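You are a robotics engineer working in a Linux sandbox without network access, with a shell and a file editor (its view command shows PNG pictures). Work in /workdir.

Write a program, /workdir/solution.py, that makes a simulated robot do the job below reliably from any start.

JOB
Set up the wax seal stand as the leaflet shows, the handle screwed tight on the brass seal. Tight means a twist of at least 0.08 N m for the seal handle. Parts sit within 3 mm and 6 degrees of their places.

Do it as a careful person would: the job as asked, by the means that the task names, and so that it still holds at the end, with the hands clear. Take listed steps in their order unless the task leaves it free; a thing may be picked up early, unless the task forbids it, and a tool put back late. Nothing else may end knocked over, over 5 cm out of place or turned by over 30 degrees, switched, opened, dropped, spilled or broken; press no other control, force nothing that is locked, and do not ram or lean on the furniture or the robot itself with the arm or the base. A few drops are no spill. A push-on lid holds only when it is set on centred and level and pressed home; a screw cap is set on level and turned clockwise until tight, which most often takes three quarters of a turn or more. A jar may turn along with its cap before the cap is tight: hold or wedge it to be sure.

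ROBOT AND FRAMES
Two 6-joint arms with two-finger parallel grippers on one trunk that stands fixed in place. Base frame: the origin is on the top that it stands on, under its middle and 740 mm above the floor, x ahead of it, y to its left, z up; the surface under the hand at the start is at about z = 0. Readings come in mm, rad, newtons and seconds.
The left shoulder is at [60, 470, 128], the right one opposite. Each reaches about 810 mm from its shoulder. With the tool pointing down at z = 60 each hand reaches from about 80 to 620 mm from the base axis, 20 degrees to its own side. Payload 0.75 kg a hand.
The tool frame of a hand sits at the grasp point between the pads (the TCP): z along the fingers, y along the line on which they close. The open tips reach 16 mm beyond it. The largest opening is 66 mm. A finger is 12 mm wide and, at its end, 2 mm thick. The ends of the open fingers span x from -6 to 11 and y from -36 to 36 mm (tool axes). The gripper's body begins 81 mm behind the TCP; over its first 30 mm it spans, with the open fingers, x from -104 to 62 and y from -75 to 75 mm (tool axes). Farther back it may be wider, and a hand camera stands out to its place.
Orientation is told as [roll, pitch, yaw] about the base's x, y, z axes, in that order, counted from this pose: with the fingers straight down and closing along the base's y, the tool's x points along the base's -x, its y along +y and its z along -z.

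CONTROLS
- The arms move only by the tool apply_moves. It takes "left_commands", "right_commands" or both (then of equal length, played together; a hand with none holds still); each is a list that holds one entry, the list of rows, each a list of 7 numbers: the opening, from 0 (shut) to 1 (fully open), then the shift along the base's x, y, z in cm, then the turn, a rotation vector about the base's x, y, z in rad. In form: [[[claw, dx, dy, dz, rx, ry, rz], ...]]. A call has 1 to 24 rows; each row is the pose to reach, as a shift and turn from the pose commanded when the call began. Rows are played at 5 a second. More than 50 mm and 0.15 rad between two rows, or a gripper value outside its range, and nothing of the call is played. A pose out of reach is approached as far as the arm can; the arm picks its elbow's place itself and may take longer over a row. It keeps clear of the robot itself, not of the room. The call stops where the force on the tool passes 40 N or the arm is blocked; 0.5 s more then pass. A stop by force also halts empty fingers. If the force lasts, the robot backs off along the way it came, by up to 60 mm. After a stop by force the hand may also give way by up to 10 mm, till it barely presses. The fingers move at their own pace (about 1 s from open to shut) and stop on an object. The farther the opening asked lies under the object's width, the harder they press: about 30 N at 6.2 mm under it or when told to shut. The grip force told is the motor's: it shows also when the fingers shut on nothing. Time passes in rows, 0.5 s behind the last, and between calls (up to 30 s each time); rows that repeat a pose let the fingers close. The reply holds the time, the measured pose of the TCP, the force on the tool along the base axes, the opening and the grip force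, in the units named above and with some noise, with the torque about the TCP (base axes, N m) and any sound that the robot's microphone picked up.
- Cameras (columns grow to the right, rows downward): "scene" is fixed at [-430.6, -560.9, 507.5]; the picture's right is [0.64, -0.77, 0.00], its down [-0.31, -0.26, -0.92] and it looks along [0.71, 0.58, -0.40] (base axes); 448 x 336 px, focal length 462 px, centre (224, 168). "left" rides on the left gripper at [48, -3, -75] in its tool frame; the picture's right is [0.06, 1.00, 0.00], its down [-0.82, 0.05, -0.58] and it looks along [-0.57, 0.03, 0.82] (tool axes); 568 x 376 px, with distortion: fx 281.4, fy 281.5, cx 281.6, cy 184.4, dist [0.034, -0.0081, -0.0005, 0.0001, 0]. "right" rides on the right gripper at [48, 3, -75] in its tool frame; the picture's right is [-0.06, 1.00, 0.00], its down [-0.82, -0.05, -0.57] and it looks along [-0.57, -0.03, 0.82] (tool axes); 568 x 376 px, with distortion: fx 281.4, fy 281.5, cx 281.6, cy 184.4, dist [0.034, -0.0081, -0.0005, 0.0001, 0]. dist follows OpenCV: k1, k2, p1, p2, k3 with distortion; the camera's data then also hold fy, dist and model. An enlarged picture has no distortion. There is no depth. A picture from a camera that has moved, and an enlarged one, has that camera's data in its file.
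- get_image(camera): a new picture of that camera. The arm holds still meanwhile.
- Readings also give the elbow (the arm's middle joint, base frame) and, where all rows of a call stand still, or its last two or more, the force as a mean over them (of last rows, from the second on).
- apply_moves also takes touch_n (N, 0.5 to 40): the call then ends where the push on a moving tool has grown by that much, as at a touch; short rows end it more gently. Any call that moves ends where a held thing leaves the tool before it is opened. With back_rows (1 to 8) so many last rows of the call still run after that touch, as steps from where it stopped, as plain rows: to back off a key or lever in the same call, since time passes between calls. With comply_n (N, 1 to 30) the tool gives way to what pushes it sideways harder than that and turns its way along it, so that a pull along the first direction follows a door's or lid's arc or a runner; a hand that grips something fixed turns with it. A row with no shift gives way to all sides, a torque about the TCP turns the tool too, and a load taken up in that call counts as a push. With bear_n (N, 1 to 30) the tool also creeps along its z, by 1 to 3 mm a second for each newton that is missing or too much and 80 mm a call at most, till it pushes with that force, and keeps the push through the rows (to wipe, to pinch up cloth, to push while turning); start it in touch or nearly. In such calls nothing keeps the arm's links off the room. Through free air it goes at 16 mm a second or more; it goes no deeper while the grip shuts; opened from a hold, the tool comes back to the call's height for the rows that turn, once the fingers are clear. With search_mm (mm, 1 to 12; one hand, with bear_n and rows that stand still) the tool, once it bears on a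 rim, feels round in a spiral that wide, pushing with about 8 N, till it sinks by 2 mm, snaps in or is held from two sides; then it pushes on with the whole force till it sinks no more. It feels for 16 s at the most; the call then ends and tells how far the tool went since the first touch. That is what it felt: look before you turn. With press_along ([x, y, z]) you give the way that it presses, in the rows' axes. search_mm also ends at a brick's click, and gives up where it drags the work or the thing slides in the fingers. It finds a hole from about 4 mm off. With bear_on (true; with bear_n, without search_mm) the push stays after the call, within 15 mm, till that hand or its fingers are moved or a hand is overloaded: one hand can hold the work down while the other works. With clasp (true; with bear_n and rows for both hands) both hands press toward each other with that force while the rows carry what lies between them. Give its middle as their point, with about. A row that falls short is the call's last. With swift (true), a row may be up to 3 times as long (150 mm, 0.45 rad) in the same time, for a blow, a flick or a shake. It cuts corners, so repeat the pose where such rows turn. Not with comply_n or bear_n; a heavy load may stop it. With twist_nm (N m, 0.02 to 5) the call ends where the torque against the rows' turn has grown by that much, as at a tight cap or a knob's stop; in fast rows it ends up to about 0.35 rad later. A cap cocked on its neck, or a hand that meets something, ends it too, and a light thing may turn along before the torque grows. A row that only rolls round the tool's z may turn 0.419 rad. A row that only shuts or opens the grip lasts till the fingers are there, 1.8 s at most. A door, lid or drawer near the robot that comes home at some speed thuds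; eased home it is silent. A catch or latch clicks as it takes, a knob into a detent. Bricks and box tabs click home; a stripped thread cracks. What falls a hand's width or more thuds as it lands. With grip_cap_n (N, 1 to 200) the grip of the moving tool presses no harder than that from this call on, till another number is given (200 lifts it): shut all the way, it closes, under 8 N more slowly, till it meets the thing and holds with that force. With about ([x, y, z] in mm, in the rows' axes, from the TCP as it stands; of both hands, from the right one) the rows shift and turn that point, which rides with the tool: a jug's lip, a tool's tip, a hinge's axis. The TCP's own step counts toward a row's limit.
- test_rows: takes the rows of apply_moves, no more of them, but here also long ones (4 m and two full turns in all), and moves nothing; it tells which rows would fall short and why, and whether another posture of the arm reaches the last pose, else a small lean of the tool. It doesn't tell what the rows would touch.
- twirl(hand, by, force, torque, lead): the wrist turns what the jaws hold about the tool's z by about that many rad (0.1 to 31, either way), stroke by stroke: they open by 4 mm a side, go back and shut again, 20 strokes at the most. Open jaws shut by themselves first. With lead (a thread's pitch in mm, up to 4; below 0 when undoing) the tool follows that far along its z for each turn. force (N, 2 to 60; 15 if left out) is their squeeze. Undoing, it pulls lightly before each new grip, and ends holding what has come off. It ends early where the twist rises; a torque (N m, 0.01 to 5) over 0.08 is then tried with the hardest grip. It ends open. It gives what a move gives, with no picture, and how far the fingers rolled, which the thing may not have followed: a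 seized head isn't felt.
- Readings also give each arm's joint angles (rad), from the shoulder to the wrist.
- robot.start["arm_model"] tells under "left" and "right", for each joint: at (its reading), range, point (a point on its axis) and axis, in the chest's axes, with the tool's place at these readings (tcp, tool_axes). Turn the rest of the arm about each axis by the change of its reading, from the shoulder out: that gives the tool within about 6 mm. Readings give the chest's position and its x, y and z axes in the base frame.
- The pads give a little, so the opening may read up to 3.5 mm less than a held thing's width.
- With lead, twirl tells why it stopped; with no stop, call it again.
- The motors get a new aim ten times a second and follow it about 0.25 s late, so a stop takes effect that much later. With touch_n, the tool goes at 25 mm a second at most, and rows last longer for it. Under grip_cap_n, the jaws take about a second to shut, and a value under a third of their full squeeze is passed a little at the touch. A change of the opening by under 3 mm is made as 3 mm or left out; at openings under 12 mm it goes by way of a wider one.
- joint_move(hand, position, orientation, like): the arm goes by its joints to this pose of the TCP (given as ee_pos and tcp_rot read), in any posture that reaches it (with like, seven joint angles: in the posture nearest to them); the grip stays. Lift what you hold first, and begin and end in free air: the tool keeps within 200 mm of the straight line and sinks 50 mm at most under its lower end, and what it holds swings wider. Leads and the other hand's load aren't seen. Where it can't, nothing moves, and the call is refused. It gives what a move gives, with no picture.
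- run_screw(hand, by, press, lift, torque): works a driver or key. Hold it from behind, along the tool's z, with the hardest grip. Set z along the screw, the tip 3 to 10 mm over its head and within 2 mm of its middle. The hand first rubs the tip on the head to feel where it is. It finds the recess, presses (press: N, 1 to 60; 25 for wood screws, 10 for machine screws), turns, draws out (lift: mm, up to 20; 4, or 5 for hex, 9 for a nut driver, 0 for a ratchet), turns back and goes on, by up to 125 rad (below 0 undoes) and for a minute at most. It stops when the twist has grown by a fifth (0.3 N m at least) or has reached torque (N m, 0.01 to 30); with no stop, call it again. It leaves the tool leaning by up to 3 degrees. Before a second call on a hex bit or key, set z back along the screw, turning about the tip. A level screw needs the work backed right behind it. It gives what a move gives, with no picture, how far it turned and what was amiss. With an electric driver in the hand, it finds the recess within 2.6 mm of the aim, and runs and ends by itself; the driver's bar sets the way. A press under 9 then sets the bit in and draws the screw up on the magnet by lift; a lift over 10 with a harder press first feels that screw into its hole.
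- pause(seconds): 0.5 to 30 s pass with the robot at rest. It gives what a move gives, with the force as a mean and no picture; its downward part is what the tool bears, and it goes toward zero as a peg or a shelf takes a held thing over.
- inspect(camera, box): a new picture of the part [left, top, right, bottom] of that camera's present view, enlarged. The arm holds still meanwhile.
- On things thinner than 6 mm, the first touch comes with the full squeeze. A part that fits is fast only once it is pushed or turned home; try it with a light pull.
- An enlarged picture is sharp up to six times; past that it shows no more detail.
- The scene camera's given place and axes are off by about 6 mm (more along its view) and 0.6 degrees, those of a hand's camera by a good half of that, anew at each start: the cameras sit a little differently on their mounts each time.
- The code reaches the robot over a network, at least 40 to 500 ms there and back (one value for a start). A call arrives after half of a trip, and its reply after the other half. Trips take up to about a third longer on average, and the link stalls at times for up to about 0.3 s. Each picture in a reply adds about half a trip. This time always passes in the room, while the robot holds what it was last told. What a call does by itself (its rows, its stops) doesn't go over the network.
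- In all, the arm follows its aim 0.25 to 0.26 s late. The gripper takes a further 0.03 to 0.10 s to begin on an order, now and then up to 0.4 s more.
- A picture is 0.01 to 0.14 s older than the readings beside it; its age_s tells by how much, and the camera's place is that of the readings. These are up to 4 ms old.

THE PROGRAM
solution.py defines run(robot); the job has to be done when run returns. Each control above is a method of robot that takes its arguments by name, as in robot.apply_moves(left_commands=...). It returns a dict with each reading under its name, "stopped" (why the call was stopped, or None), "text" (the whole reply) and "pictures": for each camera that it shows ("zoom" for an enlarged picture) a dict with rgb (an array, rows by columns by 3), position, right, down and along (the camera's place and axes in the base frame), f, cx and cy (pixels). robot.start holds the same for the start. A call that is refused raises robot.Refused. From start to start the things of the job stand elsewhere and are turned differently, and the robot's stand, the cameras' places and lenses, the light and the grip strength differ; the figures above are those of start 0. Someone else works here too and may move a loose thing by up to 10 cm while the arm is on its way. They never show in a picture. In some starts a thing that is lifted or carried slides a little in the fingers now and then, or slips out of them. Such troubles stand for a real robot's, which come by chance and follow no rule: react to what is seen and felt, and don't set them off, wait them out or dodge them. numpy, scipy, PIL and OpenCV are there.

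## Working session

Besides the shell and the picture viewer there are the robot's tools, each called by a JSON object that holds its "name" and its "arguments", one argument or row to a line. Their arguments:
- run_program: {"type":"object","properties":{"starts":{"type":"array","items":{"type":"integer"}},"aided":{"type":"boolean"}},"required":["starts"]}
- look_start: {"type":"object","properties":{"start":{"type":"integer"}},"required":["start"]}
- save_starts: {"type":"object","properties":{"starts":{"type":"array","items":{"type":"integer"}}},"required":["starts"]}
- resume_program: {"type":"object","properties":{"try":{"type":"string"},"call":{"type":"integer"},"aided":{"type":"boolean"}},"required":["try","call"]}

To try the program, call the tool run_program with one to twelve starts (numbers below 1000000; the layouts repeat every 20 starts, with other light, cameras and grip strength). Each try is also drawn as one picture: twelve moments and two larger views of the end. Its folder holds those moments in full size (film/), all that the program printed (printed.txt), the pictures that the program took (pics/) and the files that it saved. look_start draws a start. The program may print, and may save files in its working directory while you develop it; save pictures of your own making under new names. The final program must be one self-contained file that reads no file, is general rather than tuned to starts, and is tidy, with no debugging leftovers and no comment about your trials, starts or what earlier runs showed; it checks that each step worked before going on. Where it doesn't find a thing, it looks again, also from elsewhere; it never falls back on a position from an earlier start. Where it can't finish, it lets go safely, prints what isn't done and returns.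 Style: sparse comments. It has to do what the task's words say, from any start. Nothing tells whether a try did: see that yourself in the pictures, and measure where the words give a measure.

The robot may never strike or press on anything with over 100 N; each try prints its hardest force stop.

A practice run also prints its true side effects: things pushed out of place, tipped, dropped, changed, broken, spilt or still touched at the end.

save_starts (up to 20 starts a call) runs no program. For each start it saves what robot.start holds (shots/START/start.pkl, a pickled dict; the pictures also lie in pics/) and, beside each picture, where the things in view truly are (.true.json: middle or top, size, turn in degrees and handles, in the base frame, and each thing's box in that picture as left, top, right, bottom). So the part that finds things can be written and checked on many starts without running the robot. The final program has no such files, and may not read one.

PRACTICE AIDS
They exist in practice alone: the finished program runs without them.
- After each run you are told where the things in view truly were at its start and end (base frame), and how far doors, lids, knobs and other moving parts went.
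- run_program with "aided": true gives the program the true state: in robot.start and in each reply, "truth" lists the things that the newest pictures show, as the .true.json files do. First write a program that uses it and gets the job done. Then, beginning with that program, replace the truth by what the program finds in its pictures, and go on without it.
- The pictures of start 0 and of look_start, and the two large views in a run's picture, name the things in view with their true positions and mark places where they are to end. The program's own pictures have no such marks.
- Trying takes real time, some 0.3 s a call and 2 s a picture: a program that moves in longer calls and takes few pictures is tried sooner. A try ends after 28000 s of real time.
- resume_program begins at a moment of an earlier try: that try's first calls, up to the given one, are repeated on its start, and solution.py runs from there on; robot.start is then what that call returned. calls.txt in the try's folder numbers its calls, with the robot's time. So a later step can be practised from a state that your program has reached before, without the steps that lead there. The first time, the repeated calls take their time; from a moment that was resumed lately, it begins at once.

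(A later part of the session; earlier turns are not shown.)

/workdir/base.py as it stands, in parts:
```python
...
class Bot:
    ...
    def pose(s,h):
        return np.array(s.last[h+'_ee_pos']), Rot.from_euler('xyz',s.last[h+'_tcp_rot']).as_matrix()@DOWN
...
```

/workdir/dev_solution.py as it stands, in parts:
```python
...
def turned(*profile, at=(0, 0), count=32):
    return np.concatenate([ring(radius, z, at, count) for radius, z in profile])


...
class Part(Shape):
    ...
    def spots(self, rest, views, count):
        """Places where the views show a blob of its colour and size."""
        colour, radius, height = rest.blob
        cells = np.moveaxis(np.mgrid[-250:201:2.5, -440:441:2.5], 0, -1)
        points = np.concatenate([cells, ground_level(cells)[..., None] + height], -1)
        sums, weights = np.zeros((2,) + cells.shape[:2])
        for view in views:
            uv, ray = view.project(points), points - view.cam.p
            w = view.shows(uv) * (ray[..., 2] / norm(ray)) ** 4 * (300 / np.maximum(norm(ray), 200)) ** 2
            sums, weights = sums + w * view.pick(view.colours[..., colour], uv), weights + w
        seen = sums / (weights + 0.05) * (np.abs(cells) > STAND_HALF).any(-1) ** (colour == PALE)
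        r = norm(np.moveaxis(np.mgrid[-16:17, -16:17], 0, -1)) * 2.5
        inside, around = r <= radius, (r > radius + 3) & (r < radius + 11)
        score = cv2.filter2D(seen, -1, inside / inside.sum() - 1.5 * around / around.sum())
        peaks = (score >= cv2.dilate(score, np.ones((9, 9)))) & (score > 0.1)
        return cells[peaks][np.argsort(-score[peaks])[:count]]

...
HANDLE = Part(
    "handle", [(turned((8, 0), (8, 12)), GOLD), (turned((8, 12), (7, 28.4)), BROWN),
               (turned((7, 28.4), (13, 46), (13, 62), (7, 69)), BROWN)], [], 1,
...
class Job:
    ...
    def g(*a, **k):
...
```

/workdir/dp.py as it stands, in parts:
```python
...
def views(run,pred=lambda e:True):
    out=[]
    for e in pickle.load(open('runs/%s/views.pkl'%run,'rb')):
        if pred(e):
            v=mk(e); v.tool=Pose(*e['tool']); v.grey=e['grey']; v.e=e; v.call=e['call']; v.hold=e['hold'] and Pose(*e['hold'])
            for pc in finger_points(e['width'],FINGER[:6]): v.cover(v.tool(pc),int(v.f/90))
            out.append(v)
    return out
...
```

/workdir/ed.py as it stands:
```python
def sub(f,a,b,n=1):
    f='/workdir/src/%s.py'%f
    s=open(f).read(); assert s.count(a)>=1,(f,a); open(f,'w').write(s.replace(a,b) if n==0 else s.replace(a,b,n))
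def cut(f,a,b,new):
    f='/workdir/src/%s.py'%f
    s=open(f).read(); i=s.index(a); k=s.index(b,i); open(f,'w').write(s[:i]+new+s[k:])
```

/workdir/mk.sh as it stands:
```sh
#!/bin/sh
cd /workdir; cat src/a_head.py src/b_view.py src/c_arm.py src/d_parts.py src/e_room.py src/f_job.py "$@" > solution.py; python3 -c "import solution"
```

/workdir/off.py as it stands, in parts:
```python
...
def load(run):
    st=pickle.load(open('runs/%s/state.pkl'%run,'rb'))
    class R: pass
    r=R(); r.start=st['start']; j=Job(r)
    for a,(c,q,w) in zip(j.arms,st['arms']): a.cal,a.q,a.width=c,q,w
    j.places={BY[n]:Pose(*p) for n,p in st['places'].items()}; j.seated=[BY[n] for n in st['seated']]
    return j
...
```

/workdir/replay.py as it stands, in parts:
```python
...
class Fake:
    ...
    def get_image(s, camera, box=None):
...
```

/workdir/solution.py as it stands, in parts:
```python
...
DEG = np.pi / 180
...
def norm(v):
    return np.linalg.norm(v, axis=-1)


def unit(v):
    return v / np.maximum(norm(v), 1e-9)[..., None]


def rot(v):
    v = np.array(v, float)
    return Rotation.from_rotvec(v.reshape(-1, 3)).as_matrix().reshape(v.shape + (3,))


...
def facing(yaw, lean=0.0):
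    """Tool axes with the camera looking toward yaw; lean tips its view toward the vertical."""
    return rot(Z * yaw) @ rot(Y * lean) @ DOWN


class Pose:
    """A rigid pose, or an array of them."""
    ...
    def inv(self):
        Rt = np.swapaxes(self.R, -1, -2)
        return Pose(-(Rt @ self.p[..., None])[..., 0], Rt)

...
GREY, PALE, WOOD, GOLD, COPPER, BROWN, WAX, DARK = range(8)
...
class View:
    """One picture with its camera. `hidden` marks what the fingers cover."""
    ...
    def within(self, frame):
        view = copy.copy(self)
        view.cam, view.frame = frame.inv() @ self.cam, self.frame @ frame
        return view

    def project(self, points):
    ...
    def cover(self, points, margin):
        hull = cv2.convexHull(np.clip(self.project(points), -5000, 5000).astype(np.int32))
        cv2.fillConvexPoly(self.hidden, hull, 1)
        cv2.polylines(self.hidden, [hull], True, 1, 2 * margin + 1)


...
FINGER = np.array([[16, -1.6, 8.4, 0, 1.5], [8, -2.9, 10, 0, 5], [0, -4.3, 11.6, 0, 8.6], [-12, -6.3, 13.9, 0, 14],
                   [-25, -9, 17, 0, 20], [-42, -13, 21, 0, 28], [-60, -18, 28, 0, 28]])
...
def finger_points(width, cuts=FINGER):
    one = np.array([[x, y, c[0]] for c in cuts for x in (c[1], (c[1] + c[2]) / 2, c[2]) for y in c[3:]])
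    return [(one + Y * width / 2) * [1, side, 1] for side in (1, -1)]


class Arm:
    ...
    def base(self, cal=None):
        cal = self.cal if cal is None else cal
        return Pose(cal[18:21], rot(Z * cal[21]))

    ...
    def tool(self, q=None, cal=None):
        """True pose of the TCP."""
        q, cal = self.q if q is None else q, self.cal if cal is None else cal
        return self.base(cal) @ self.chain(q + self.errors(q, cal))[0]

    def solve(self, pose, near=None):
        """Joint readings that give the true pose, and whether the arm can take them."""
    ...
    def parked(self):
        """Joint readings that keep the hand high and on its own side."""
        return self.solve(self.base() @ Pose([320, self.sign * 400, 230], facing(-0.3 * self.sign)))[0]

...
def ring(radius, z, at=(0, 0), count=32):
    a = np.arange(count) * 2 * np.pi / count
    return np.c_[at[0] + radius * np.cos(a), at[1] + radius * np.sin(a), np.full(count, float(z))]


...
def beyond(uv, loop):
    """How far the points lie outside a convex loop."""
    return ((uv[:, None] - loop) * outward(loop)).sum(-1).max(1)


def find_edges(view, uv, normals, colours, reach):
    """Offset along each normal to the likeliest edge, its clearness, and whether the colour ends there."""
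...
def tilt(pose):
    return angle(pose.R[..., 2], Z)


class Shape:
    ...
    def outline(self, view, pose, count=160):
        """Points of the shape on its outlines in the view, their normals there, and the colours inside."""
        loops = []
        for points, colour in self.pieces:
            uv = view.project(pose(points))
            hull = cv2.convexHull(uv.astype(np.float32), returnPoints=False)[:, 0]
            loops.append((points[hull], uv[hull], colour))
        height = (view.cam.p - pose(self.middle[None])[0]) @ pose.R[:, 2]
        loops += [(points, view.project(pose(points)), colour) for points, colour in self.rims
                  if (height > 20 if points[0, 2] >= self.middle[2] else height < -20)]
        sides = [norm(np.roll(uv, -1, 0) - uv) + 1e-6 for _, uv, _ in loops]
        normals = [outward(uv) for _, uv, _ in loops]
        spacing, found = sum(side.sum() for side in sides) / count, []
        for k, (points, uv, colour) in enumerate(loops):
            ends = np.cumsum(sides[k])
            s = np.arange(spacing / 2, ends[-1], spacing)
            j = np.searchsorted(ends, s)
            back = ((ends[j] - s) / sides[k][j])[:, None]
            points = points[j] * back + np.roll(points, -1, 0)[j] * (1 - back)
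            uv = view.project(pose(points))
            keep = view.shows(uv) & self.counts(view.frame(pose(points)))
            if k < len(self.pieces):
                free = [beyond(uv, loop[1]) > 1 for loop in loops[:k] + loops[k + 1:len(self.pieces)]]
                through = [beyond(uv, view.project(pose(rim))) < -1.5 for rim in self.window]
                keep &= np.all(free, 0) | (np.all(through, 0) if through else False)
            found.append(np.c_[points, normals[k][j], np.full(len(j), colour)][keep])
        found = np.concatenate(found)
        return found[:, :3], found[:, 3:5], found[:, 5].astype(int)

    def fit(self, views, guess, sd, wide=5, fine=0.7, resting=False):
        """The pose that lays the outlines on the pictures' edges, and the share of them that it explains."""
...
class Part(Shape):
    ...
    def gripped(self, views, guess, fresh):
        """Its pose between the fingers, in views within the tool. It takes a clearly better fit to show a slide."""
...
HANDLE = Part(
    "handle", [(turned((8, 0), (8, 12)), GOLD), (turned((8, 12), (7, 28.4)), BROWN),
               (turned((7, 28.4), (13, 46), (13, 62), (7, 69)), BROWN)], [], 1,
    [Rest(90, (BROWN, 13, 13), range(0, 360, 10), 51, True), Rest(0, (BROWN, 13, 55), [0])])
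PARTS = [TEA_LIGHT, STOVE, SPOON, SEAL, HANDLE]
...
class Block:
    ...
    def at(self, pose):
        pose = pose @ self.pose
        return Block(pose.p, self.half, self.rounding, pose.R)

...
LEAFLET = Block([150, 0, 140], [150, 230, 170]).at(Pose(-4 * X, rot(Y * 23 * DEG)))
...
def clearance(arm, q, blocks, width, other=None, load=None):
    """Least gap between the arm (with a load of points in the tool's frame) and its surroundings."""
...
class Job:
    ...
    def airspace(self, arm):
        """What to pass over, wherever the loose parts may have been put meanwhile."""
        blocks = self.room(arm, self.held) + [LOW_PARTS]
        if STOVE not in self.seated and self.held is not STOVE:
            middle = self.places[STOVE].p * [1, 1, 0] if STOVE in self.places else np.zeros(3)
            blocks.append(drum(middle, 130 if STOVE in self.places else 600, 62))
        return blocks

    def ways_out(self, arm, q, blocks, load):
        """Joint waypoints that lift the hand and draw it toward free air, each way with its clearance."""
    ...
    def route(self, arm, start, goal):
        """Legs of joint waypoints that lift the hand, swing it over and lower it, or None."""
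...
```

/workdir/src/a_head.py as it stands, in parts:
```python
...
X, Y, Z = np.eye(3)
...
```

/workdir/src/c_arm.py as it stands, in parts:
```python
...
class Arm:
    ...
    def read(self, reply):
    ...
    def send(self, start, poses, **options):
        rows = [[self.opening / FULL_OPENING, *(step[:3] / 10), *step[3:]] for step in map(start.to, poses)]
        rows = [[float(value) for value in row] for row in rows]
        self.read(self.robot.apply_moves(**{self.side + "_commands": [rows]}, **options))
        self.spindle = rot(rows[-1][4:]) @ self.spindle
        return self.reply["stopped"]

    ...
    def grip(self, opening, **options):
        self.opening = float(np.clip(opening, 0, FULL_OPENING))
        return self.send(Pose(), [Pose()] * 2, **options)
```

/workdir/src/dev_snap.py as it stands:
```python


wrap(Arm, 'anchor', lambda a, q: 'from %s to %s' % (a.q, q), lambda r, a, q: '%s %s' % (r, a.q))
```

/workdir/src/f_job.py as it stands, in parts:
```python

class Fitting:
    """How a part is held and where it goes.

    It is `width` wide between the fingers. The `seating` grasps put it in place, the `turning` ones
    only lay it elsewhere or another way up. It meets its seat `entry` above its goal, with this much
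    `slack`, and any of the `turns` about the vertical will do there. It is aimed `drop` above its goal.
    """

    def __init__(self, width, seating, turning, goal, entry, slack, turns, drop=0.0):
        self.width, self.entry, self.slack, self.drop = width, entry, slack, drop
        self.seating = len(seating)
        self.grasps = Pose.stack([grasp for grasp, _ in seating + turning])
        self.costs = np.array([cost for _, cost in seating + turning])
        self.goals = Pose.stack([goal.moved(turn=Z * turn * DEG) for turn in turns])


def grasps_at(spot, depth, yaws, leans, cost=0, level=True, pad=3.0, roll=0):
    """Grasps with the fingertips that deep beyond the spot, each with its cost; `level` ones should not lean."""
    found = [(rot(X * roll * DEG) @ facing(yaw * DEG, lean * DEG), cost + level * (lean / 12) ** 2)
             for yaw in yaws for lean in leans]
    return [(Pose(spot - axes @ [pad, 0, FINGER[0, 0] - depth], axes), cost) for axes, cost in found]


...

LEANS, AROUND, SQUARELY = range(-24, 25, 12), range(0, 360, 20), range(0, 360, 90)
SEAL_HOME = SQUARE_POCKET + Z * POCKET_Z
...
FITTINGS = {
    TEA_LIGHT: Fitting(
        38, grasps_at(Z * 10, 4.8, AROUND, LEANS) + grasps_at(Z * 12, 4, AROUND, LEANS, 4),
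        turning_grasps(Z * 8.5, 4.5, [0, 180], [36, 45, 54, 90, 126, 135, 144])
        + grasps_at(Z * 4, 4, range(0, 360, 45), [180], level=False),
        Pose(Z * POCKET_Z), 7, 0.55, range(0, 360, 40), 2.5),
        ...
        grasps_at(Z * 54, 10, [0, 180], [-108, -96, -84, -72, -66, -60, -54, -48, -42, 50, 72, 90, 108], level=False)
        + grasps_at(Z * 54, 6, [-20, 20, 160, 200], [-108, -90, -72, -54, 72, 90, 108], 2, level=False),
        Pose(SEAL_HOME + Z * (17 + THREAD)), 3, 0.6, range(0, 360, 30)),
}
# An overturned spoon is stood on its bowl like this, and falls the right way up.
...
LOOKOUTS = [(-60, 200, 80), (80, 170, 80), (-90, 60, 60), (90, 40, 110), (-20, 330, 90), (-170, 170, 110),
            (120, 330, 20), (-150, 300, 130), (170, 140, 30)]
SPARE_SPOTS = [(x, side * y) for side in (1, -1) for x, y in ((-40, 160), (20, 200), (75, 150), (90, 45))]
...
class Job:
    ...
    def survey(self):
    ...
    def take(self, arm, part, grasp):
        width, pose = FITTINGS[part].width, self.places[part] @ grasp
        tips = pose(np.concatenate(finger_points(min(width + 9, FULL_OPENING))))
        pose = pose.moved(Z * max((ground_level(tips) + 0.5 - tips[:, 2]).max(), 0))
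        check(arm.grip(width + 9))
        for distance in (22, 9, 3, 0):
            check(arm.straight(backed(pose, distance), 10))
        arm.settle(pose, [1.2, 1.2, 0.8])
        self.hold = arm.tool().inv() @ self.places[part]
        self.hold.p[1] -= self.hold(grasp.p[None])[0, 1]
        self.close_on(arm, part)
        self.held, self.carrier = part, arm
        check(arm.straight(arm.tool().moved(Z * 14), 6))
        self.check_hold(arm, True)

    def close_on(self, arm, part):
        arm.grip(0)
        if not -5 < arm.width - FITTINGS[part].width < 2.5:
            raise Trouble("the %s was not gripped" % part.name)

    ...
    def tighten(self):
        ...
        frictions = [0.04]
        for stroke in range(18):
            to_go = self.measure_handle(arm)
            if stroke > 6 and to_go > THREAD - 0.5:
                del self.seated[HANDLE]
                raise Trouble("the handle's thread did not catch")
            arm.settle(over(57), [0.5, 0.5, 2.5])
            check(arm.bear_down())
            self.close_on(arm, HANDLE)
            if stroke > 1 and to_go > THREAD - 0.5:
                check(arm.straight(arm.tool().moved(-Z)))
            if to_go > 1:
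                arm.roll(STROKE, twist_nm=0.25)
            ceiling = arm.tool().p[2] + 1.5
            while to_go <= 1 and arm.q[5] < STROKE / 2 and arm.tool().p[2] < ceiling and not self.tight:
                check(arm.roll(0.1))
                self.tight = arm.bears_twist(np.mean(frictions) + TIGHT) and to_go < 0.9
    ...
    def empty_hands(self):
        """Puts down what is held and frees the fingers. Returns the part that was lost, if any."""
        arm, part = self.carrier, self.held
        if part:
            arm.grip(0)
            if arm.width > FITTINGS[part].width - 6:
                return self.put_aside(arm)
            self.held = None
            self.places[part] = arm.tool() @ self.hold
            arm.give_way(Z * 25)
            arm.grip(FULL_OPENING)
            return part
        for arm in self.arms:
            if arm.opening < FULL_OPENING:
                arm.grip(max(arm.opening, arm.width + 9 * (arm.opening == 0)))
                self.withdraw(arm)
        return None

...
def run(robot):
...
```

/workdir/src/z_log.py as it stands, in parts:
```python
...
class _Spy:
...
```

View /workdir/m1.png

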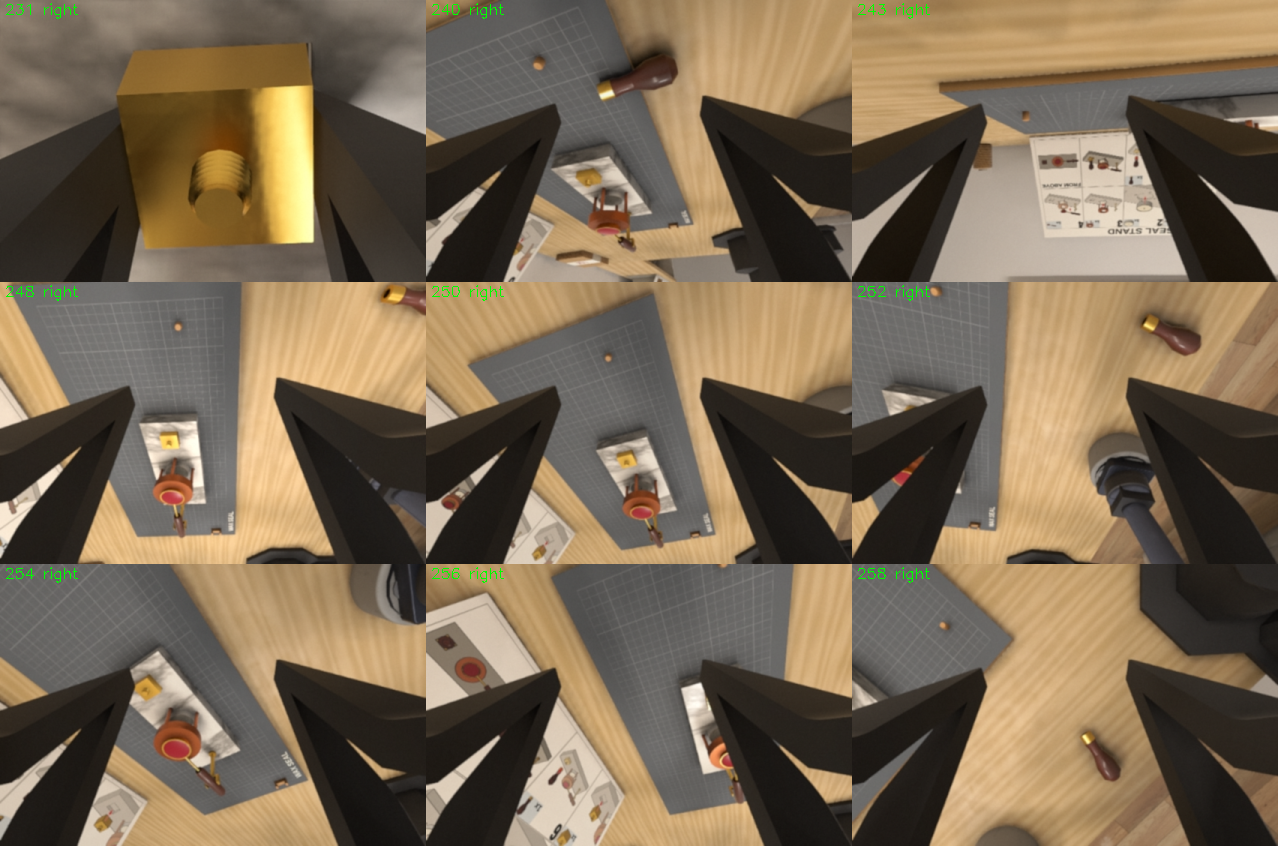

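View /workdir/m2.png

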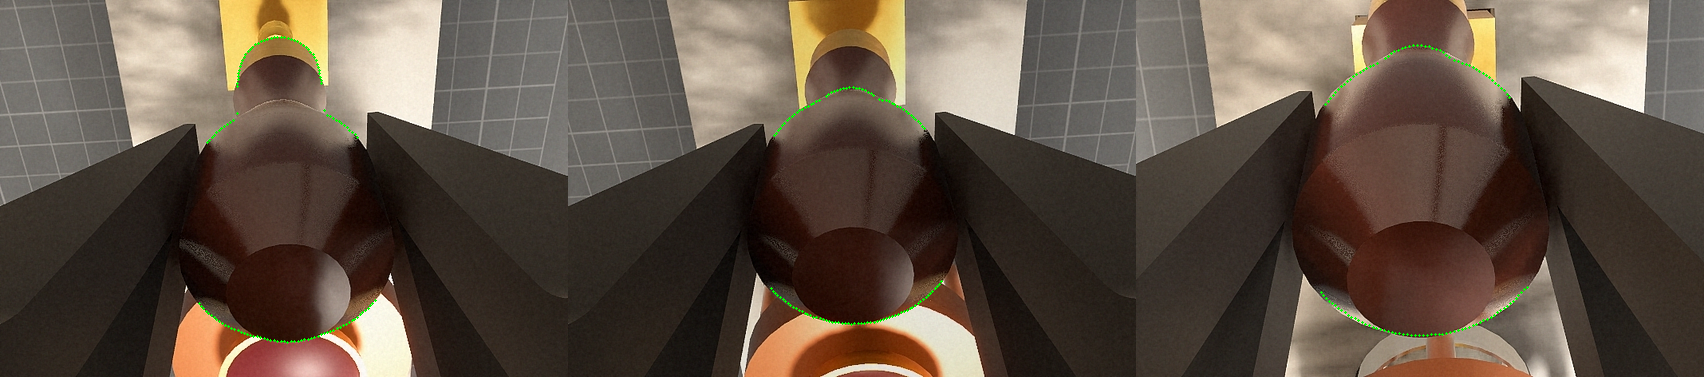

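```bash
cd /workdir && cp solution.py /tmp/old_solution.py && python3 - <<'E'
from ed import *
sub('d_parts','''                free = [beyond(uv, loop[1]) > 1 for loop in loops[:k] + loops[k + 1:len(self.pieces)]]
''','''                free = [beyond(uv, loops[i][1]) > 1 for i, (_, other) in enumerate(self.pieces)
                        if i != k and (other == colour or depths[i] < depths[k])]
''')
sub('d_parts','''        height = (view.cam.p - pose(self.middle[None])[0]) @ pose.R[:, 2]
''','''        depths = [norm(pose(points).mean(0) - view.cam.p) for points, _ in self.pieces]
        height = (view.cam.p - pose(self.middle[None])[0]) @ pose.R[:, 2]
''')
sub('d_parts','''(13, 62), (7, 69)), BROWN)], [], 1,''','''(13, 62), (7, 69)), BROWN)], [(ring(7, 69), BROWN)], 1,''')
E
./mk.sh; cat > t21.py <<'E'
"""in-hand handle: score of the true hold against false ones, old and new model"""
import sys,glob,pickle,numpy as np,importlib.util
from multiprocessing import Pool
import solution as N
sp=importlib.util.spec_from_file_location('O','/tmp/old_solution.py'); O=importlib.util.module_from_spec(sp); sp.loader.exec_module(O)
np.set_printoptions(suppress=True,precision=2,linewidth=160)
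def mk(S,d):
    v=S.View.__new__(S.View); v.rgb=d['rgb'].astype(np.float32); v.h,v.w=v.rgb.shape[:2]; v.K=d['K']; v.f=v.K[0,0]; v.dist=d['dist']; v.cam=S.Pose(d['p'],d['R']); v.hidden=np.zeros((v.h,v.w),np.uint8); v.fixed=d['fixed']; v.frame=S.Pose(); v.grey=d['grey']; v.tool=S.Pose(*d['tool']); v.width=d['width']
    for piece in S.finger_points(v.width,S.FINGER[:6]): v.cover(v.tool(piece),int(v.f/90))
    return v
def one(r):
    V=pickle.load(open(r,'rb')); out=[]
    for k,d in enumerate(V[:-1]):
        if d['held']=='handle' and d['K'][0,0]>400 and d['hold'][1][2,2]<-.9:
            row=[r[5:-10],d['call']]
            for S in (O,N):
                vs=[mk(S,V[k-1]),mk(S,d)]; ws=[v.within(vs[0].tool) for v in vs]; g=S.Pose(*d['hold'])
                h,s=S.HANDLE.gripped(ws,g,False)
                res=[S.HANDLE.fit(ws,S.Pose(S.Z*dn,S.rot(S.Y*t*S.DEG))@g,np.array([1.5,.5,1.5,.03,.1,.05])*[2,1,2,1,1,1],4,.5) for dn in (-3,0,4,8) for t in (-16,-8,8,16)]
                f=max([x[1] for x in res if abs(x[0].p[0]-h.p[0])>3]+[0])
                row+=[s,f,*(h.p-g.p)]
            out.append(row)
    return out
if __name__=='__main__':
    rs=sorted(glob.glob('runs/03[789]_*/views.pkl')+glob.glob('runs/055_*/views.pkl'))
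    R=sum(Pool(4).map(one,rs),[]); A=np.array([r[2:] for r in R]); pickle.dump(R,open('t21.pkl','wb'))
    for n,c in (('old',0),('new',5)): print(n,len(A),'true',np.percentile(A[:,c],[0,5,50,95]),'false',np.percentile(A[:,c+1],[5,50,95,100]),'margin',np.percentile(A[:,c]-A[:,c+1],[0,2,10,50]),'shift',np.median(A[:,c+2:c+5],0),np.percentile(abs(A[:,c+2:c+5]),90,axis=0))
    for r,a in zip(R,A):
        if abs(a[2:5]).max()>1.5 or abs(a[7:]).max()>1.5 or a[5]-a[6]<.05: print(r[:2],a[:5],a[5:])
E
nproc; OMP_NUM_THREADS=1 timeout 560 python3 t21.py
```

```text
2
old 210 true [0.34 0.44 0.53 0.59] false [0.39 0.5  0.58 0.6 ] margin [-0.07 -0.03 -0.01  0.03] shift [ 0.05 -0.   -0.  ] [0.54 0.1  0.21]
new 210 true [0.51 0.54 0.58 0.64] false [0.33 0.41 0.48 0.56] margin [0.06 0.09 0.13 0.17] shift [ 0.4  -0.01 -0.  ] [0.71 0.18 0.27]
['037_start143', 327] [ 0.59  0.59  0.23 -1.56  0.76] [ 0.63  0.38  0.93 -1.43  0.54]
['037_start146', 258] [0.34 0.33 0.74 0.02 0.12] [ 0.58  0.32  0.09  0.33 14.47]
['037_start146', 262] [ 0.34  0.29  1.59 -0.01  1.87] [ 0.53  0.31  1.74 -0.05 14.19]
['038_start155', 293] [ 0.57  0.52 -2.01 -0.47 -0.25] [ 0.6   0.41 -1.18 -0.14 -0.28]
['039_start168', 308] [ 0.64  0.58 -2.27 -0.43 -0.18] [ 0.62  0.46 -1.29 -0.09 -0.22]
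['039_start170', 408] [ 0.53  0.48  0.75 -0.69  3.72] [ 0.57  0.33  1.33 -0.79  3.52]
['039_start173', 263] [ 0.43  0.41  1.05 -0.36  4.44] [0.61 0.37 1.02 0.69 4.07]
['055_start189', 290] [  0.49   0.36 -10.09   0.09  -1.08] [0.57 0.36 1.44 0.49 2.33]
['055_start189', 297] [0.54 0.56 0.24 0.01 0.02] [ 0.64  0.35 12.54  0.63  3.44]
```

```bash
cd /workdir && cat > t22.py <<'E'
from t21 import *
import re
from solution import *
def resid(vs,pose):
    out=[]
    for v in vs[1:]:
        pts,n,c=HANDLE.outline(v,pose,400); P=pose(pts); uv=v.project(P); sc=v.f/norm(P-v.cam.p)
        m,cl,_=find_edges(v,uv,n,c,1.0*sc.mean())
        r=pts*[1,1,0]; g=[((v.project(pose(pts+.01*e))-uv)*n).sum(1)*100 for e in (unit(r),Z)]
        out.append(np.c_[pts[:,2],c,m/sc,g[0]/sc,g[1]/sc,cl])
    return np.concatenate(out)
def one(r):
    V=pickle.load(open(r+'/views.pkl','rb')); out={}; ends=[]
    for l in open(r+'/log.txt',errors='ignore'):
        m=re.match(r'\s*(\d+)\s+(measure -> handle|measure_handle -> \S+) \[(.*?)\] \[(.*?)\]',l)
        if not m: continue
        c=int(m[1]); k=[i for i,d in enumerate(V) if d['call']==c]
        if not k: continue
        k=k[0]; g=Pose(np.array(m[3].split(),float),rot(np.array(m[4].split(),float)*DEG))
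        vs=[mk(N,V[k-1]),mk(N,V[k])]; kind='lying' if tilt(g)>1 else 'on seal' if 'measure_' in m[2] else 'standing'
        if kind=='on seal':
            if g.p[2]>41 : continue
            e=[]
            for S in (O,N):
                ws=[mk(S,V[k-1]),mk(S,V[k])]; p,s=S.HANDLE.fit(ws,S.Pose([0,-68,40.3]),[2,2,2,.03,.03,.01],3,.5)
                t=vs[0].tool.R; e+=[(p.p-[0,-68,0])@t[:,0],p.p[2],np.degrees(p.R[:,2]@t[:,0]),s]
            ends.append(e)
        p,s=HANDLE.fit(vs,g,[1,1,1,.02,.02,.01] if kind=='lying' else [1,1,1,.003,.003,.01],1.4,.5)
        out.setdefault(kind,[]).append(resid(vs,p))
    return out,ends
if __name__=='__main__':
    R=Pool(2).map(one,sorted(glob.glob('runs/03[89]_*')))
    for kind in ('lying','standing','on seal'):
        A=np.concatenate(sum([r[0].get(kind,[]) for r in R],[])); A=A[A[:,5]>.5]; print(kind)
        for name,sel in (('tip',A[:,0]<.01),('ferrule side',(A[:,0]>1)&(A[:,0]<11)),('junction gold',(abs(A[:,0]-12)<.01)&(A[:,1]==GOLD)),('junction brown',(abs(A[:,0]-12)<.01)&(A[:,1]==BROWN)),('neck',(A[:,0]>13)&(A[:,0]<28)),('flare',(A[:,0]>29)&(A[:,0]<45)),('46',abs(A[:,0]-46)<.01),('bulb',(A[:,0]>47)&(A[:,0]<61)),('62',abs(A[:,0]-62)<.01),('69',A[:,0]>68.99)):
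            B=A[sel]
            if len(B)>30: print('  %-15s'%name,len(B),' | '.join('%s %d %.2f'%(n,s.sum(),np.median(B[s,2])) for n,s in (('+z',B[:,4]>.3),('-z',B[:,4]<-.3),('radial',abs(B[:,4])<.2)) if s.sum()>15))
    E=np.array(sum([r[1] for r in R],[])); print(len(E),'x z tilt share old/new',np.median(E,0),E.std(0))
E
OMP_NUM_THREADS=1 timeout 560 python3 t22.py
```

```text
lying
  tip             867 -z 737 -0.03 | radial 84 -0.09
  ferrule side    894 radial 894 -0.04
  junction gold   407 +z 362 -0.09 | radial 24 0.02
  junction brown  692 -z 565 0.31 | radial 88 0.44
  neck            1830 radial 1830 -0.22
  flare           2062 -z 2062 -0.02
  46              198 -z 47 0.01 | radial 97 -0.01
  bulb            1815 radial 1815 -0.02
  62              480 +z 327 0.03 | radial 99 -0.02
  69              2037 +z 1465 0.04 | -z 501 -0.04 | radial 47 0.02
standing
  tip             793 -z 21 0.11 | radial 448 -0.03
  ferrule side    117 radial 117 0.14
  junction brown  788 -z 21 0.60 | radial 381 0.55
  46              839 radial 664 0.01
  bulb            497 radial 497 -0.15
  62              2170 +z 1302 0.04 | radial 553 -0.01
  69              1557 +z 474 0.04 | -z 339 0.01 | radial 451 0.02
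on seal
  tip             1154 -z 221 -0.13 | radial 525 -0.09
  ferrule side    317 radial 317 -0.04
  junction brown  1611 -z 526 0.33 | radial 689 0.44
  neck            302 radial 302 0.29
  flare           130 -z 130 -0.05
  46              1438 -z 204 -0.03 | radial 669 -0.02
  bulb            1304 radial 1304 -0.04
  62              3321 +z 2427 0.02 | radial 551 -0.03
  69              3880 +z 2038 0.04 | -z 952 0.02 | radial 561 0.03
50 x z tilt share old/new [ 0.02 40.45 -0.24  0.6   0.54 40.59 -0.62  0.65] [0.28 0.32 0.23 0.03 0.33 0.31 0.19 0.02]
```

```bash
cd /workdir && python3 - <<'E'
from ed import *
sub('d_parts','(turned((8, 12), (7, 28.4)), BROWN)','(turned((8.45, 12), (6.7, 28.4)), BROWN)')
sub('d_parts','np.mgrid[-250:201:2.5, -440:441:2.5]','np.mgrid[-400:201:2.5, -440:441:2.5]')
E
./mk.sh; OMP_NUM_THREADS=1 timeout 560 python3 t22.py | grep -E "^[a-z0-9]|junction brown|neck"; sed -n '/^ 20[0-9] /p' runs/055_start394/log.txt | grep -av "straight\|refix" | cut -c1-170 | head -24; grep -a "plan ->" runs/055_start394/log.txt | cut -c1-170; sed -n '/^  3[0-9] \|^  4[0-9] /p' runs/055_start315/log.txt | grep -a "plan\|measure\|grip\|notice\|TROUBLE" | cut -c1-140
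```

```text
lying
  junction brown  780 -z 603 0.08 | radial 133 0.03
  neck            1779 radial 1779 -0.34
standing
  junction brown  866 -z 23 0.14 | radial 449 0.06
on seal
  junction brown  1787 -z 529 0.01 | radial 833 0.03
  neck            204 radial 204 -0.13
50 x z tilt share old/new [ 0.02 40.45 -0.24  0.6   0.04 40.58 -0.15  0.65] [0.28 0.32 0.23 0.03 0.32 0.31 0.19 0.02]
 202    grip -> 0 24.3
 204     fix -> NOT FIXED
 205     gripped -> handle* [ 1.9  -0.1  -1.29 -0.16  4.22  0.43] 0.49
 205    check_hold -> handle part [-139.18 -308.43   23.44] [-103.1   35.   108.4] stand [0.12 0.15 0.  ] [-0. -0. -0.]
 205   set_down right 
 205    set_down TROUBLE there is no free way for the right arm
 205   move TROUBLE there is no free way for the right arm
 205  empty_hands 
 206   grip -> 0 24.3
 207   set_down right 
 207    set_down TROUBLE there is no free way for the right arm
 207   set_down right 
 207    set_down TROUBLE there is no free way for the right arm
 207   set_down right 
  28    plan -> tea light left grasp [100.16  72.24  29.14] [180.   -3.1   0. ] lean 0 goal [ 0.  0. 23.] [0. 0. 0.] True
  68    plan -> stove right grasp [ 100.16 -109.82   53.77] [-177.5   30.    -0. ] lean 0 goal [ 0.  0. 23.] [ 0.  0. 90.] True
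 116    plan -> spoon left grasp [-100.17  214.07   24.32] [153.7  80.5   5.7] lean 7 goal [ 0.   0.  82.3] [ 0.  0. 90.] True
 152    plan -> seal right grasp [ -78.99 -154.63   28.7 ] [ 144.6 -107.1   -0. ] lean 0 goal [  0. -68.  23.] [0. 0. 0.] True
 188    plan -> handle right grasp [-186.9  -275.52   16.38] [154.7 -46.9  51. ] lean 37 goal [  20. -200.    8.] [  0.   0. -60.] False
 232    plan -> handle right grasp [ -40. -160.   64.] [ 127.3 -127.3   -0. ] lean 0 goal [  0. -68.  45.] [  0.   0. 180.] True
  30    plan -> tea light right grasp [ 99.28 -82.86  29.17] [-180.   -1.   -0.] lean 0 goal [ 0.  0. 23.] [0. 0. 0.] True
  38    measure -> tea light [102.03 -82.25   8.21] [0.  0.  0.1] tilt 0 0.72
  39    grip -> 47 47.0
  44    grip -> 0 0.0
  44    take TROUBLE the tea light was not gripped
  44   move TROUBLE the tea light was not gripped
  45   grip -> 9.0 10.1
  47    plan -> tea light right grasp [ 99.23 -81.24  29.41] [-177.3   31.1    0.1] lean 0 goal [ 0.  0. 23.] [0. 0. 0.] True
  48    grip -> 66.0 65.8
```

```bash
cd /workdir && sed -n '/^ 205 /,/^ 232 /p' runs/055_start394/log.txt | grep -av "straight\|refix\|fit " | cut -c1-130 | uniq -c | awk '{$1="";print}' | grep -av "set_down right" | uniq -c | head -20; sed -n '/^  38 /,/^  66 /p' runs/055_start315/log.txt | grep -a "measure\|notice\|find" | cut -c1-140; cat > t23.py <<'E'
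from t21 import *
from solution import *
st=pickle.load(open('runs/055_start394/state.pkl','rb')); V=pickle.load(open('runs/055_start394/views.pkl','rb'))
class R: start=st['start']; Refused=KeyError
job=Job(R); 
for a,(cal,q,w) in zip(job.arms,st['arms']): a.cal=cal; a.q=a.parked()
for p in PARTS[:4]: job.places[p]=job.seated[p]=Pose(*st['places'][p.name])
job.leaflet=LEAFLET.at(Pose([200,80,0]))
d=[d for d in V if d['call']==205][0]; arm=job.arms[1]; arm.q,ok=arm.solve(Pose(*d['tool'])); arm.width=24; print(arm.q,ok,d['tool'][0])
job.held,job.carrier,job.hold=HANDLE,arm,Pose(*d['hold']); load=job.hold(HANDLE.points[::3]); blocks=job.airspace(arm)
print('out',[(round(c,1),qs[-1].round(2)) for qs,c in job.ways_out(arm,arm.q,blocks,load)])
goal,ok=arm.solve(Pose([20,-200,33],rot(Z*-60*DEG))@job.hold.inv()); print(goal,ok)
print('back',[(round(c,1),qs[-1].round(2)) for qs,c in job.ways_out(arm,goal,blocks,load)])
print(job.route(arm,arm.q,goal) is None)
via = arm.solve(arm.base() @ Pose([290, arm.sign * 160, 200], facing(-arm.sign)))[0]; via[5]=(arm.q[5]+goal[5])/2
print('via',via,job.route(arm,arm.q,via) is None,job.route(arm,via,goal) is None)
o=job.ways_out(arm,arm.q,blocks,load)
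for qs,c in o[:12]:
    print(clearance(arm,np.linspace(qs[-1],via,10),blocks,24,job.arms[0],load).round(0))
E
python3 t23.py
```

```text
      1  205 gripped -> handle* [ 1.9 -0.1 -1.29 -0.16 4.22 0.43] 0.49
      1  205 check_hold -> handle part [-139.18 -308.43 23.44] [-103.1 35. 108.4] stand [0.12 0.15 0. ] [-0. -0. -0.]
      1  205 set_down TROUBLE there is no free way for the right arm
      1  205 move TROUBLE there is no free way for the right arm
      1  205 empty_hands
      1  206 grip -> 0 24.3
      2  207 set_down TROUBLE there is no free way for the right arm
      1  211 fix -> NOT FIXED
      1  212 gripped -> handle [ 0.02 0.18 -0.01 -0. 0.05 0.35] 0.62
      1  212 check_hold -> handle part [ -39.32 -162.39 34.16] [ 0.2 0.1 179.7] stand [0.12 0.15 0. ] [-0. -0. -0.]
      1  216 let_go right
      1  217 grip -> 35 35.3
      1  219 review
      1  226 roll 0.1 0.80
      1  226 in_place -> True spoon miss [ 0.59 -0.42 0.58 0.16 -1.16 0.29]
  38    measure -> tea light [102.03 -82.25   8.21] [0.  0.  0.1] tilt 0 0.72
  52     find -> tea light [  79.78 -152.64    7.97] [ 0.  -0.  -0.9] 0.68
  53     measure -> tea light [  79.42 -153.      7.95] [ 0.1 -0.  -0.2] tilt 0 0.77
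  54     measure -> handle [ -73.34 -170.8    18.78] [ 58.3  73.  -60. ] tilt 88 0.71
  54    notice -> True
  58     find -> seal [ 21.36 -50.89  31.32] [  10.7   10.  -176.8] 0.37
  62    measure -> tea light [  79.2  -153.28    7.82] [ 0.   0.1 -6.1] tilt 0 0.66
[ 2.03  0.2   2.18 -0.23  1.32 -0.38] True [-186.96 -272.93   30.42]
out [(np.float64(11.0), array([ 2.03,  0.12,  2.15, -0.22,  1.43, -0.41])), (np.float64(24.0), array([ 2.03,  0.09,  2.13, -0.22,  1.47, -0.42])), (np.float64(38.0), array([ 2.03,  0.06,  2.11, -0.22,  1.52, -0.43])), (np.float64(64.0), array([ 2.03,  0.01,  2.07, -0.22,  1.61, -0.46])), (np.float64(11.0), array([ 1.77,  0.15,  1.99, -0.35,  1.48, -0.64])), (np.float64(30.3), array([ 1.77,  0.15,  1.99, -0.35,  1.48, -0.64])), (np.float64(94.0), array([ 2.03, -0.03,  2.01, -0.22,  1.71, -0.48])), (np.float64(30.3), array([ 1.77,  0.09,  1.94, -0.35,  1.58, -0.68]))]
[ 1.38  0.4   1.71 -0.47  1.69  2.49] True
back [(np.float64(11.0), array([ 1.38,  0.37,  1.69, -0.47,  1.72,  2.48])), (np.float64(24.0), array([ 1.38,  0.35,  1.68, -0.47,  1.75,  2.46])), (np.float64(38.0), array([ 1.38,  0.33,  1.66, -0.48,  1.79,  2.44])), (np.float64(64.0), array([ 1.38,  0.3 ,  1.61, -0.49,  1.86,  2.4 ])), (np.float64(11.0), array([ 1.42,  0.41,  1.53, -0.46,  1.85,  2.44])), (np.float64(38.0), array([ 1.42,  0.41,  1.53, -0.46,  1.85,  2.44])), (np.float64(76.7), array([ 1.38,  0.27,  1.55, -0.51,  1.93,  2.35])), (np.float64(11.0), array([ 1.44,  0.44,  1.37, -0.47,  1.97,  2.4 ])), (np.float64(59.5), array([ 1.42,  0.38,  1.48, -0.48,  1.92,  2.4 ])), (np.float64(44.5), array([ 1.45,  0.49,  1.3 , -0.47,  2.  ,  2.4 ])), (np.float64(52.5), array([ 1.43,  0.39,  1.31, -0.51,  2.07,  2.32]))]
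False
via [0.93 0.09 1.55 0.03 1.48 1.06] True False
[11. 16.  3.  5. 40. 51. 64. 79. 87. 59.]
[24. 28.  4.  5. 48. 58. 69. 83. 88. 59.]
[38. 41.  5.  6. 52. 64. 75. 87. 89. 59.]
[64. 52.  7.  8. 54. 66. 85. 93. 91. 59.]
[30. -2.  8. 50. 57. 64. 74. 86. 78. 59.]
[30. -2.  8. 50. 57. 64. 74. 86. 78. 59.]
[ 94.  53.   9.   9.  56.  67.  96. 101.  93.  59.]
[30. -0.  9. 52. 75. 79. 85. 94. 81. 59.]
```

```bash
cd /workdir && python3 - <<'E'
from ed import *
import subprocess
print(subprocess.run("grep -ln 'class Fitting' src/*.py",shell=True,capture_output=True,text=True).stdout)
f='f_job' if 'class Fitting' in open('src/f_job.py').read() else 'e_room'
sub(f,'''72, 90, 108], 2, level=False),
''','''72, 90, 108], 2, level=False)
        + grasps_at(Z * 7, 5, [0, 180], range(-126, -53, 12), 12, level=False),
''')
sub(f,'''LEANS, AROUND, SQUARELY =''','''def gripped_width(part, grasp):
    """The handle is thinner at its ferrule."""
    return 16 if part is HANDLE and grasp(Z[None] * 10)[0, 2] < 30 else FITTINGS[part].width


LEANS, AROUND, SQUARELY =''')
sub('f_job','''(120, 330, 20), (-150, 300, 130), (170, 140, 30)]''','''(-270, 220, 110), (120, 330, 20), (-150, 300, 130), (170, 140, 30)]''')
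sub('f_job','''        self.close_on(arm, part)
''','''        self.close_on(arm, part, gripped_width(part, grasp))
''')
sub('f_job','''    def close_on(self, arm, part):
        arm.grip(0)
        if not -5 < arm.width - FITTINGS[part].width < 2.5:
''','''    def close_on(self, arm, part, width):
        arm.grip(0)
        if not -5 < arm.width - width < 2.5:
''')
sub('f_job','self.close_on(arm, HANDLE)','self.close_on(arm, HANDLE, fitting.width)')
sub('f_job','if arm.width > FITTINGS[part].width - 6:','if arm.width > gripped_width(part, self.hold.inv()) - 6:')
E
cat > src/dev_last.py <<'E'


def BEFORE(job):
    keep = PARTS[:]
    for p in keep[:4]:
        job.places[p] = job.seated[p] = FITTINGS[p].goals[0]
    PARTS[:] = [HANDLE]
    for arm in job.arms:
        arm.grip(66); arm.send(Pose(), [Pose(Z * 40), Pose(Z * 80)]) if arm.tool().p[2] < 150 else None
    job.survey()
    PARTS[:] = keep
E
./mk.sh src/z_log.py src/dev_snap.py src/dev_last.py; wc -l runs/055_start189/calls.txt runs/055_start473/calls.txt
```

```text
src/f_job.py

  492 runs/055_start189/calls.txt
  449 runs/055_start473/calls.txt
  941 total
```

{"name": "resume_program", "arguments": {
  "try": "055_start189",
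  "call": 312
}}

```text
start 189: the program crashed; ended at 501 s after 0 calls; force stops 0; side effects: none; picture: runs/056_start189/film.png
truly, at the start (base frame, mm): tea light middle [290.0, 191.0, 15.0], turned 78.0 degrees; wax stove middle [331.0, -54.0, 35.0], turned -1.0 degrees; melting spoon middle [170.0, 168.0, 15.0], turned -77.0 degrees; brass seal middle [192.0, -243.0, 21.0], turned 115.0 degrees; seal handle middle [264.0, -268.0, 20.0], turned 0.0 degrees; wax seal stand leaflet middle [499.0, 14.0, 133.0], turned -85.0 degrees; marble stand middle [195.0, -25.0, 47.0], turned -90.0 degrees; wax seal board middle [215.0, -25.0, 10.0], turned -90.0 degrees; jute twine middle [530.0, -455.0, 37.0], turned 90.0 degrees
truly, at the end (base frame, mm): tea light middle [195.0, -25.0, 30.0], turned 38.0 degrees; wax stove middle [195.0, -25.0, 50.0], turned 0.0 degrees; melting spoon middle [195.0, 19.0, 80.0], turned -90.0 degrees; brass seal middle [195.0, -93.0, 36.0], turned -180.0 degrees; seal handle middle [207.0, -81.0, 51.0], turned -47.0 degrees; marble stand middle [195.0, -25.0, 47.0], turned -90.0 degrees; wax seal board middle [215.0, -25.0, 10.0], turned -90.0 degrees; envelope pack middle [520.0, 465.0, 10.0], turned -83.0 degrees; wax seal stand leaflet middle [499.0, 14.0, 133.0], turned -85.0 degrees
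Traceback (most recent call last):
  File "solution.py", line 1887, in run
    job = _job[0] = Job(_Spy(robot)); t0 = _time.process_time()
                    ~~~^^^^^^^^^^^^^
  File "solution.py", line 1219, in __init__
    self.arms = [Arm(robot, "left"), Arm(robot, "right")]
                 ~~~^^^^^^^^^^^^^^^
  File "solution.py", line 381, in __init__
    self.mount = self.chain(self.q)[0].inv() @ View(start["pictures"][side]).cam
                                                    ~~~~~~~~~~~~~~~~~^^^^^^
KeyError: 'left'
```

{"name": "resume_program", "arguments": {
  "try": "055_start473",
  "call": 247
}}

```text
start 473: the program crashed; ended at 394 s after 0 calls; force stops 0; side effects: none; picture: runs/057_start473/film.png
truly, at the start (base frame, mm): tea light middle [402.0, 180.0, 15.0], turned -71.0 degrees; wax stove middle [304.0, -147.0, 35.0], turned 41.0 degrees; melting spoon middle [241.0, 246.0, 15.0], turned 87.0 degrees; brass seal middle [254.0, -250.0, 16.0], turned 74.0 degrees; seal handle middle [193.0, -151.0, 16.0], turned -126.0 degrees; marble stand middle [295.0, 25.0, 47.0], turned -90.0 degrees; wax seal board middle [315.0, 25.0, 10.0], turned -90.0 degrees; wax seal stand leaflet middle [604.0, -33.0, 133.0], turned -90.0 degrees
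truly, at the end (base frame, mm): tea light middle [295.0, 25.0, 30.0], turned -111.0 degrees; wax stove middle [295.0, 25.0, 50.0], turned 90.0 degrees; melting spoon middle [295.0, 69.0, 80.0], turned -89.0 degrees; brass seal middle [295.0, -43.0, 36.0], turned 90.0 degrees; seal handle middle [12.0, -201.0, 12.0], turned -103.0 degrees; marble stand middle [295.0, 25.0, 47.0], turned -90.0 degrees; wax seal board middle [315.0, 25.0, 10.0], turned -90.0 degrees; envelope pack middle [620.0, 515.0, 10.0], turned -83.0 degrees; wax seal stand leaflet middle [604.0, -33.0, 133.0], turned -90.0 degrees
Traceback (most recent call last):
  File "solution.py", line 1887, in run
    job = _job[0] = Job(_Spy(robot)); t0 = _time.process_time()
                    ~~~^^^^^^^^^^^^^
  File "solution.py", line 1219, in __init__
    self.arms = [Arm(robot, "left"), Arm(robot, "right")]
                 ~~~^^^^^^^^^^^^^^^
  File "solution.py", line 381, in __init__
    self.mount = self.chain(self.q)[0].inv() @ View(start["pictures"][side]).cam
                                                    ~~~~~~~~~~~~~~~~~^^^^^^
KeyError: 'left'
```

```bash
cd /workdir && cat >> src/dev_last.py <<'E'
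def _init(s, r):
    s._r = r; s.Refused = r.Refused
    s.start = dict(r.start, pictures={k: r.get_image(camera=k)['pictures'][k] for k in ('left', 'right')})
_Spy.__init__ = _init
E
./mk.sh src/z_log.py src/dev_snap.py src/dev_last.py
```

```text
(no output)
```

{"name": "resume_program", "arguments": {
  "try": "055_start189",
  "call": 312
}}

```text
start 189: the program crashed; ended at 996 s after 304 calls; force stops 0; side effects: none; picture: runs/058_start189/film.png
truly, at the start (base frame, mm): tea light middle [290.0, 191.0, 15.0], turned 78.0 degrees; wax stove middle [331.0, -54.0, 35.0], turned -1.0 degrees; melting spoon middle [170.0, 168.0, 15.0], turned -77.0 degrees; brass seal middle [192.0, -243.0, 21.0], turned 115.0 degrees; seal handle middle [264.0, -268.0, 20.0], turned 0.0 degrees; wax seal stand leaflet middle [499.0, 14.0, 133.0], turned -85.0 degrees; marble stand middle [195.0, -25.0, 47.0], turned -90.0 degrees; wax seal board middle [215.0, -25.0, 10.0], turned -90.0 degrees; jute twine middle [530.0, -455.0, 37.0], turned 90.0 degrees
truly, at the end (base frame, mm): tea light middle [195.0, -25.0, 30.0], turned 37.0 degrees; wax stove middle [195.0, -25.0, 50.0], turned -1.0 degrees; melting spoon middle [195.0, 19.0, 80.0], turned -90.0 degrees; brass seal middle [195.0, -93.0, 36.0], turned 178.0 degrees; seal handle middle [195.0, -93.0, 75.0], turned -140.0 degrees; jute twine middle [530.0, -455.0, 37.0], turned 90.0 degrees; envelope pack middle [520.0, 465.0, 10.0], turned -83.0 degrees
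Traceback (most recent call last):
  File "solution.py", line 1897, in run
    pickle.dump(dict(arms=[(a.cal, a.q, a.width) for a in job.arms], start={k: v for k, v in robot.start.items() if k != 'pictures'} | dict(pictures={s: robot.start['pictures'][s] for s in ('left', 'right')}), places={p.name: (q.p, q.R) for p, q in job.places.items()}, seated=[p.name for p in job.seated], held=job.held and job.held.name), open('state.pkl', 'wb'))
                                                                                                                                                         ~~~~~~~~~~~~~~~~~~~~~~~^^^
KeyError: 'left'
```

{"name": "resume_program", "arguments": {
  "try": "055_start473",
  "call": 247
}}

```text
start 473: the program crashed; ended at 413 s after 15 calls; force stops 0; side effects: none; picture: runs/059_start473/film.png
truly, at the start (base frame, mm): tea light middle [402.0, 180.0, 15.0], turned -71.0 degrees; wax stove middle [304.0, -147.0, 35.0], turned 41.0 degrees; melting spoon middle [241.0, 246.0, 15.0], turned 87.0 degrees; brass seal middle [254.0, -250.0, 16.0], turned 74.0 degrees; seal handle middle [193.0, -151.0, 16.0], turned -126.0 degrees; marble stand middle [295.0, 25.0, 47.0], turned -90.0 degrees; wax seal board middle [315.0, 25.0, 10.0], turned -90.0 degrees; wax seal stand leaflet middle [604.0, -33.0, 133.0], turned -90.0 degrees
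truly, at the end (base frame, mm): tea light middle [295.0, 25.0, 30.0], turned -111.0 degrees; wax stove middle [295.0, 25.0, 50.0], turned 90.0 degrees; melting spoon middle [295.0, 69.0, 80.0], turned -89.0 degrees; brass seal middle [295.0, -43.0, 36.0], turned 90.0 degrees; seal handle middle [12.0, -201.0, 12.0], turned -103.0 degrees; marble stand middle [295.0, 25.0, 47.0], turned -90.0 degrees; wax seal board middle [315.0, 25.0, 10.0], turned -90.0 degrees; jute twine middle [630.0, -405.0, 37.0], turned 90.0 degrees; wax seal stand leaflet middle [604.0, -33.0, 133.0], turned -90.0 degrees
EXC Lost('the mat was not found')
['the handle is not in its place', 'the handle is not screwed tight']
Traceback (most recent call last):
  File "solution.py", line 1897, in run
    pickle.dump(dict(arms=[(a.cal, a.q, a.width) for a in job.arms], start={k: v for k, v in robot.start.items() if k != 'pictures'} | dict(pictures={s: robot.start['pictures'][s] for s in ('left', 'right')}), places={p.name: (q.p, q.R) for p, q in job.places.items()}, seated=[p.name for p in job.seated], held=job.held and job.held.name), open('state.pkl', 'wb'))
                                                                                                                                                         ~~~~~~~~~~~~~~~~~~~~~~~^^^
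KeyError: 'left'
```

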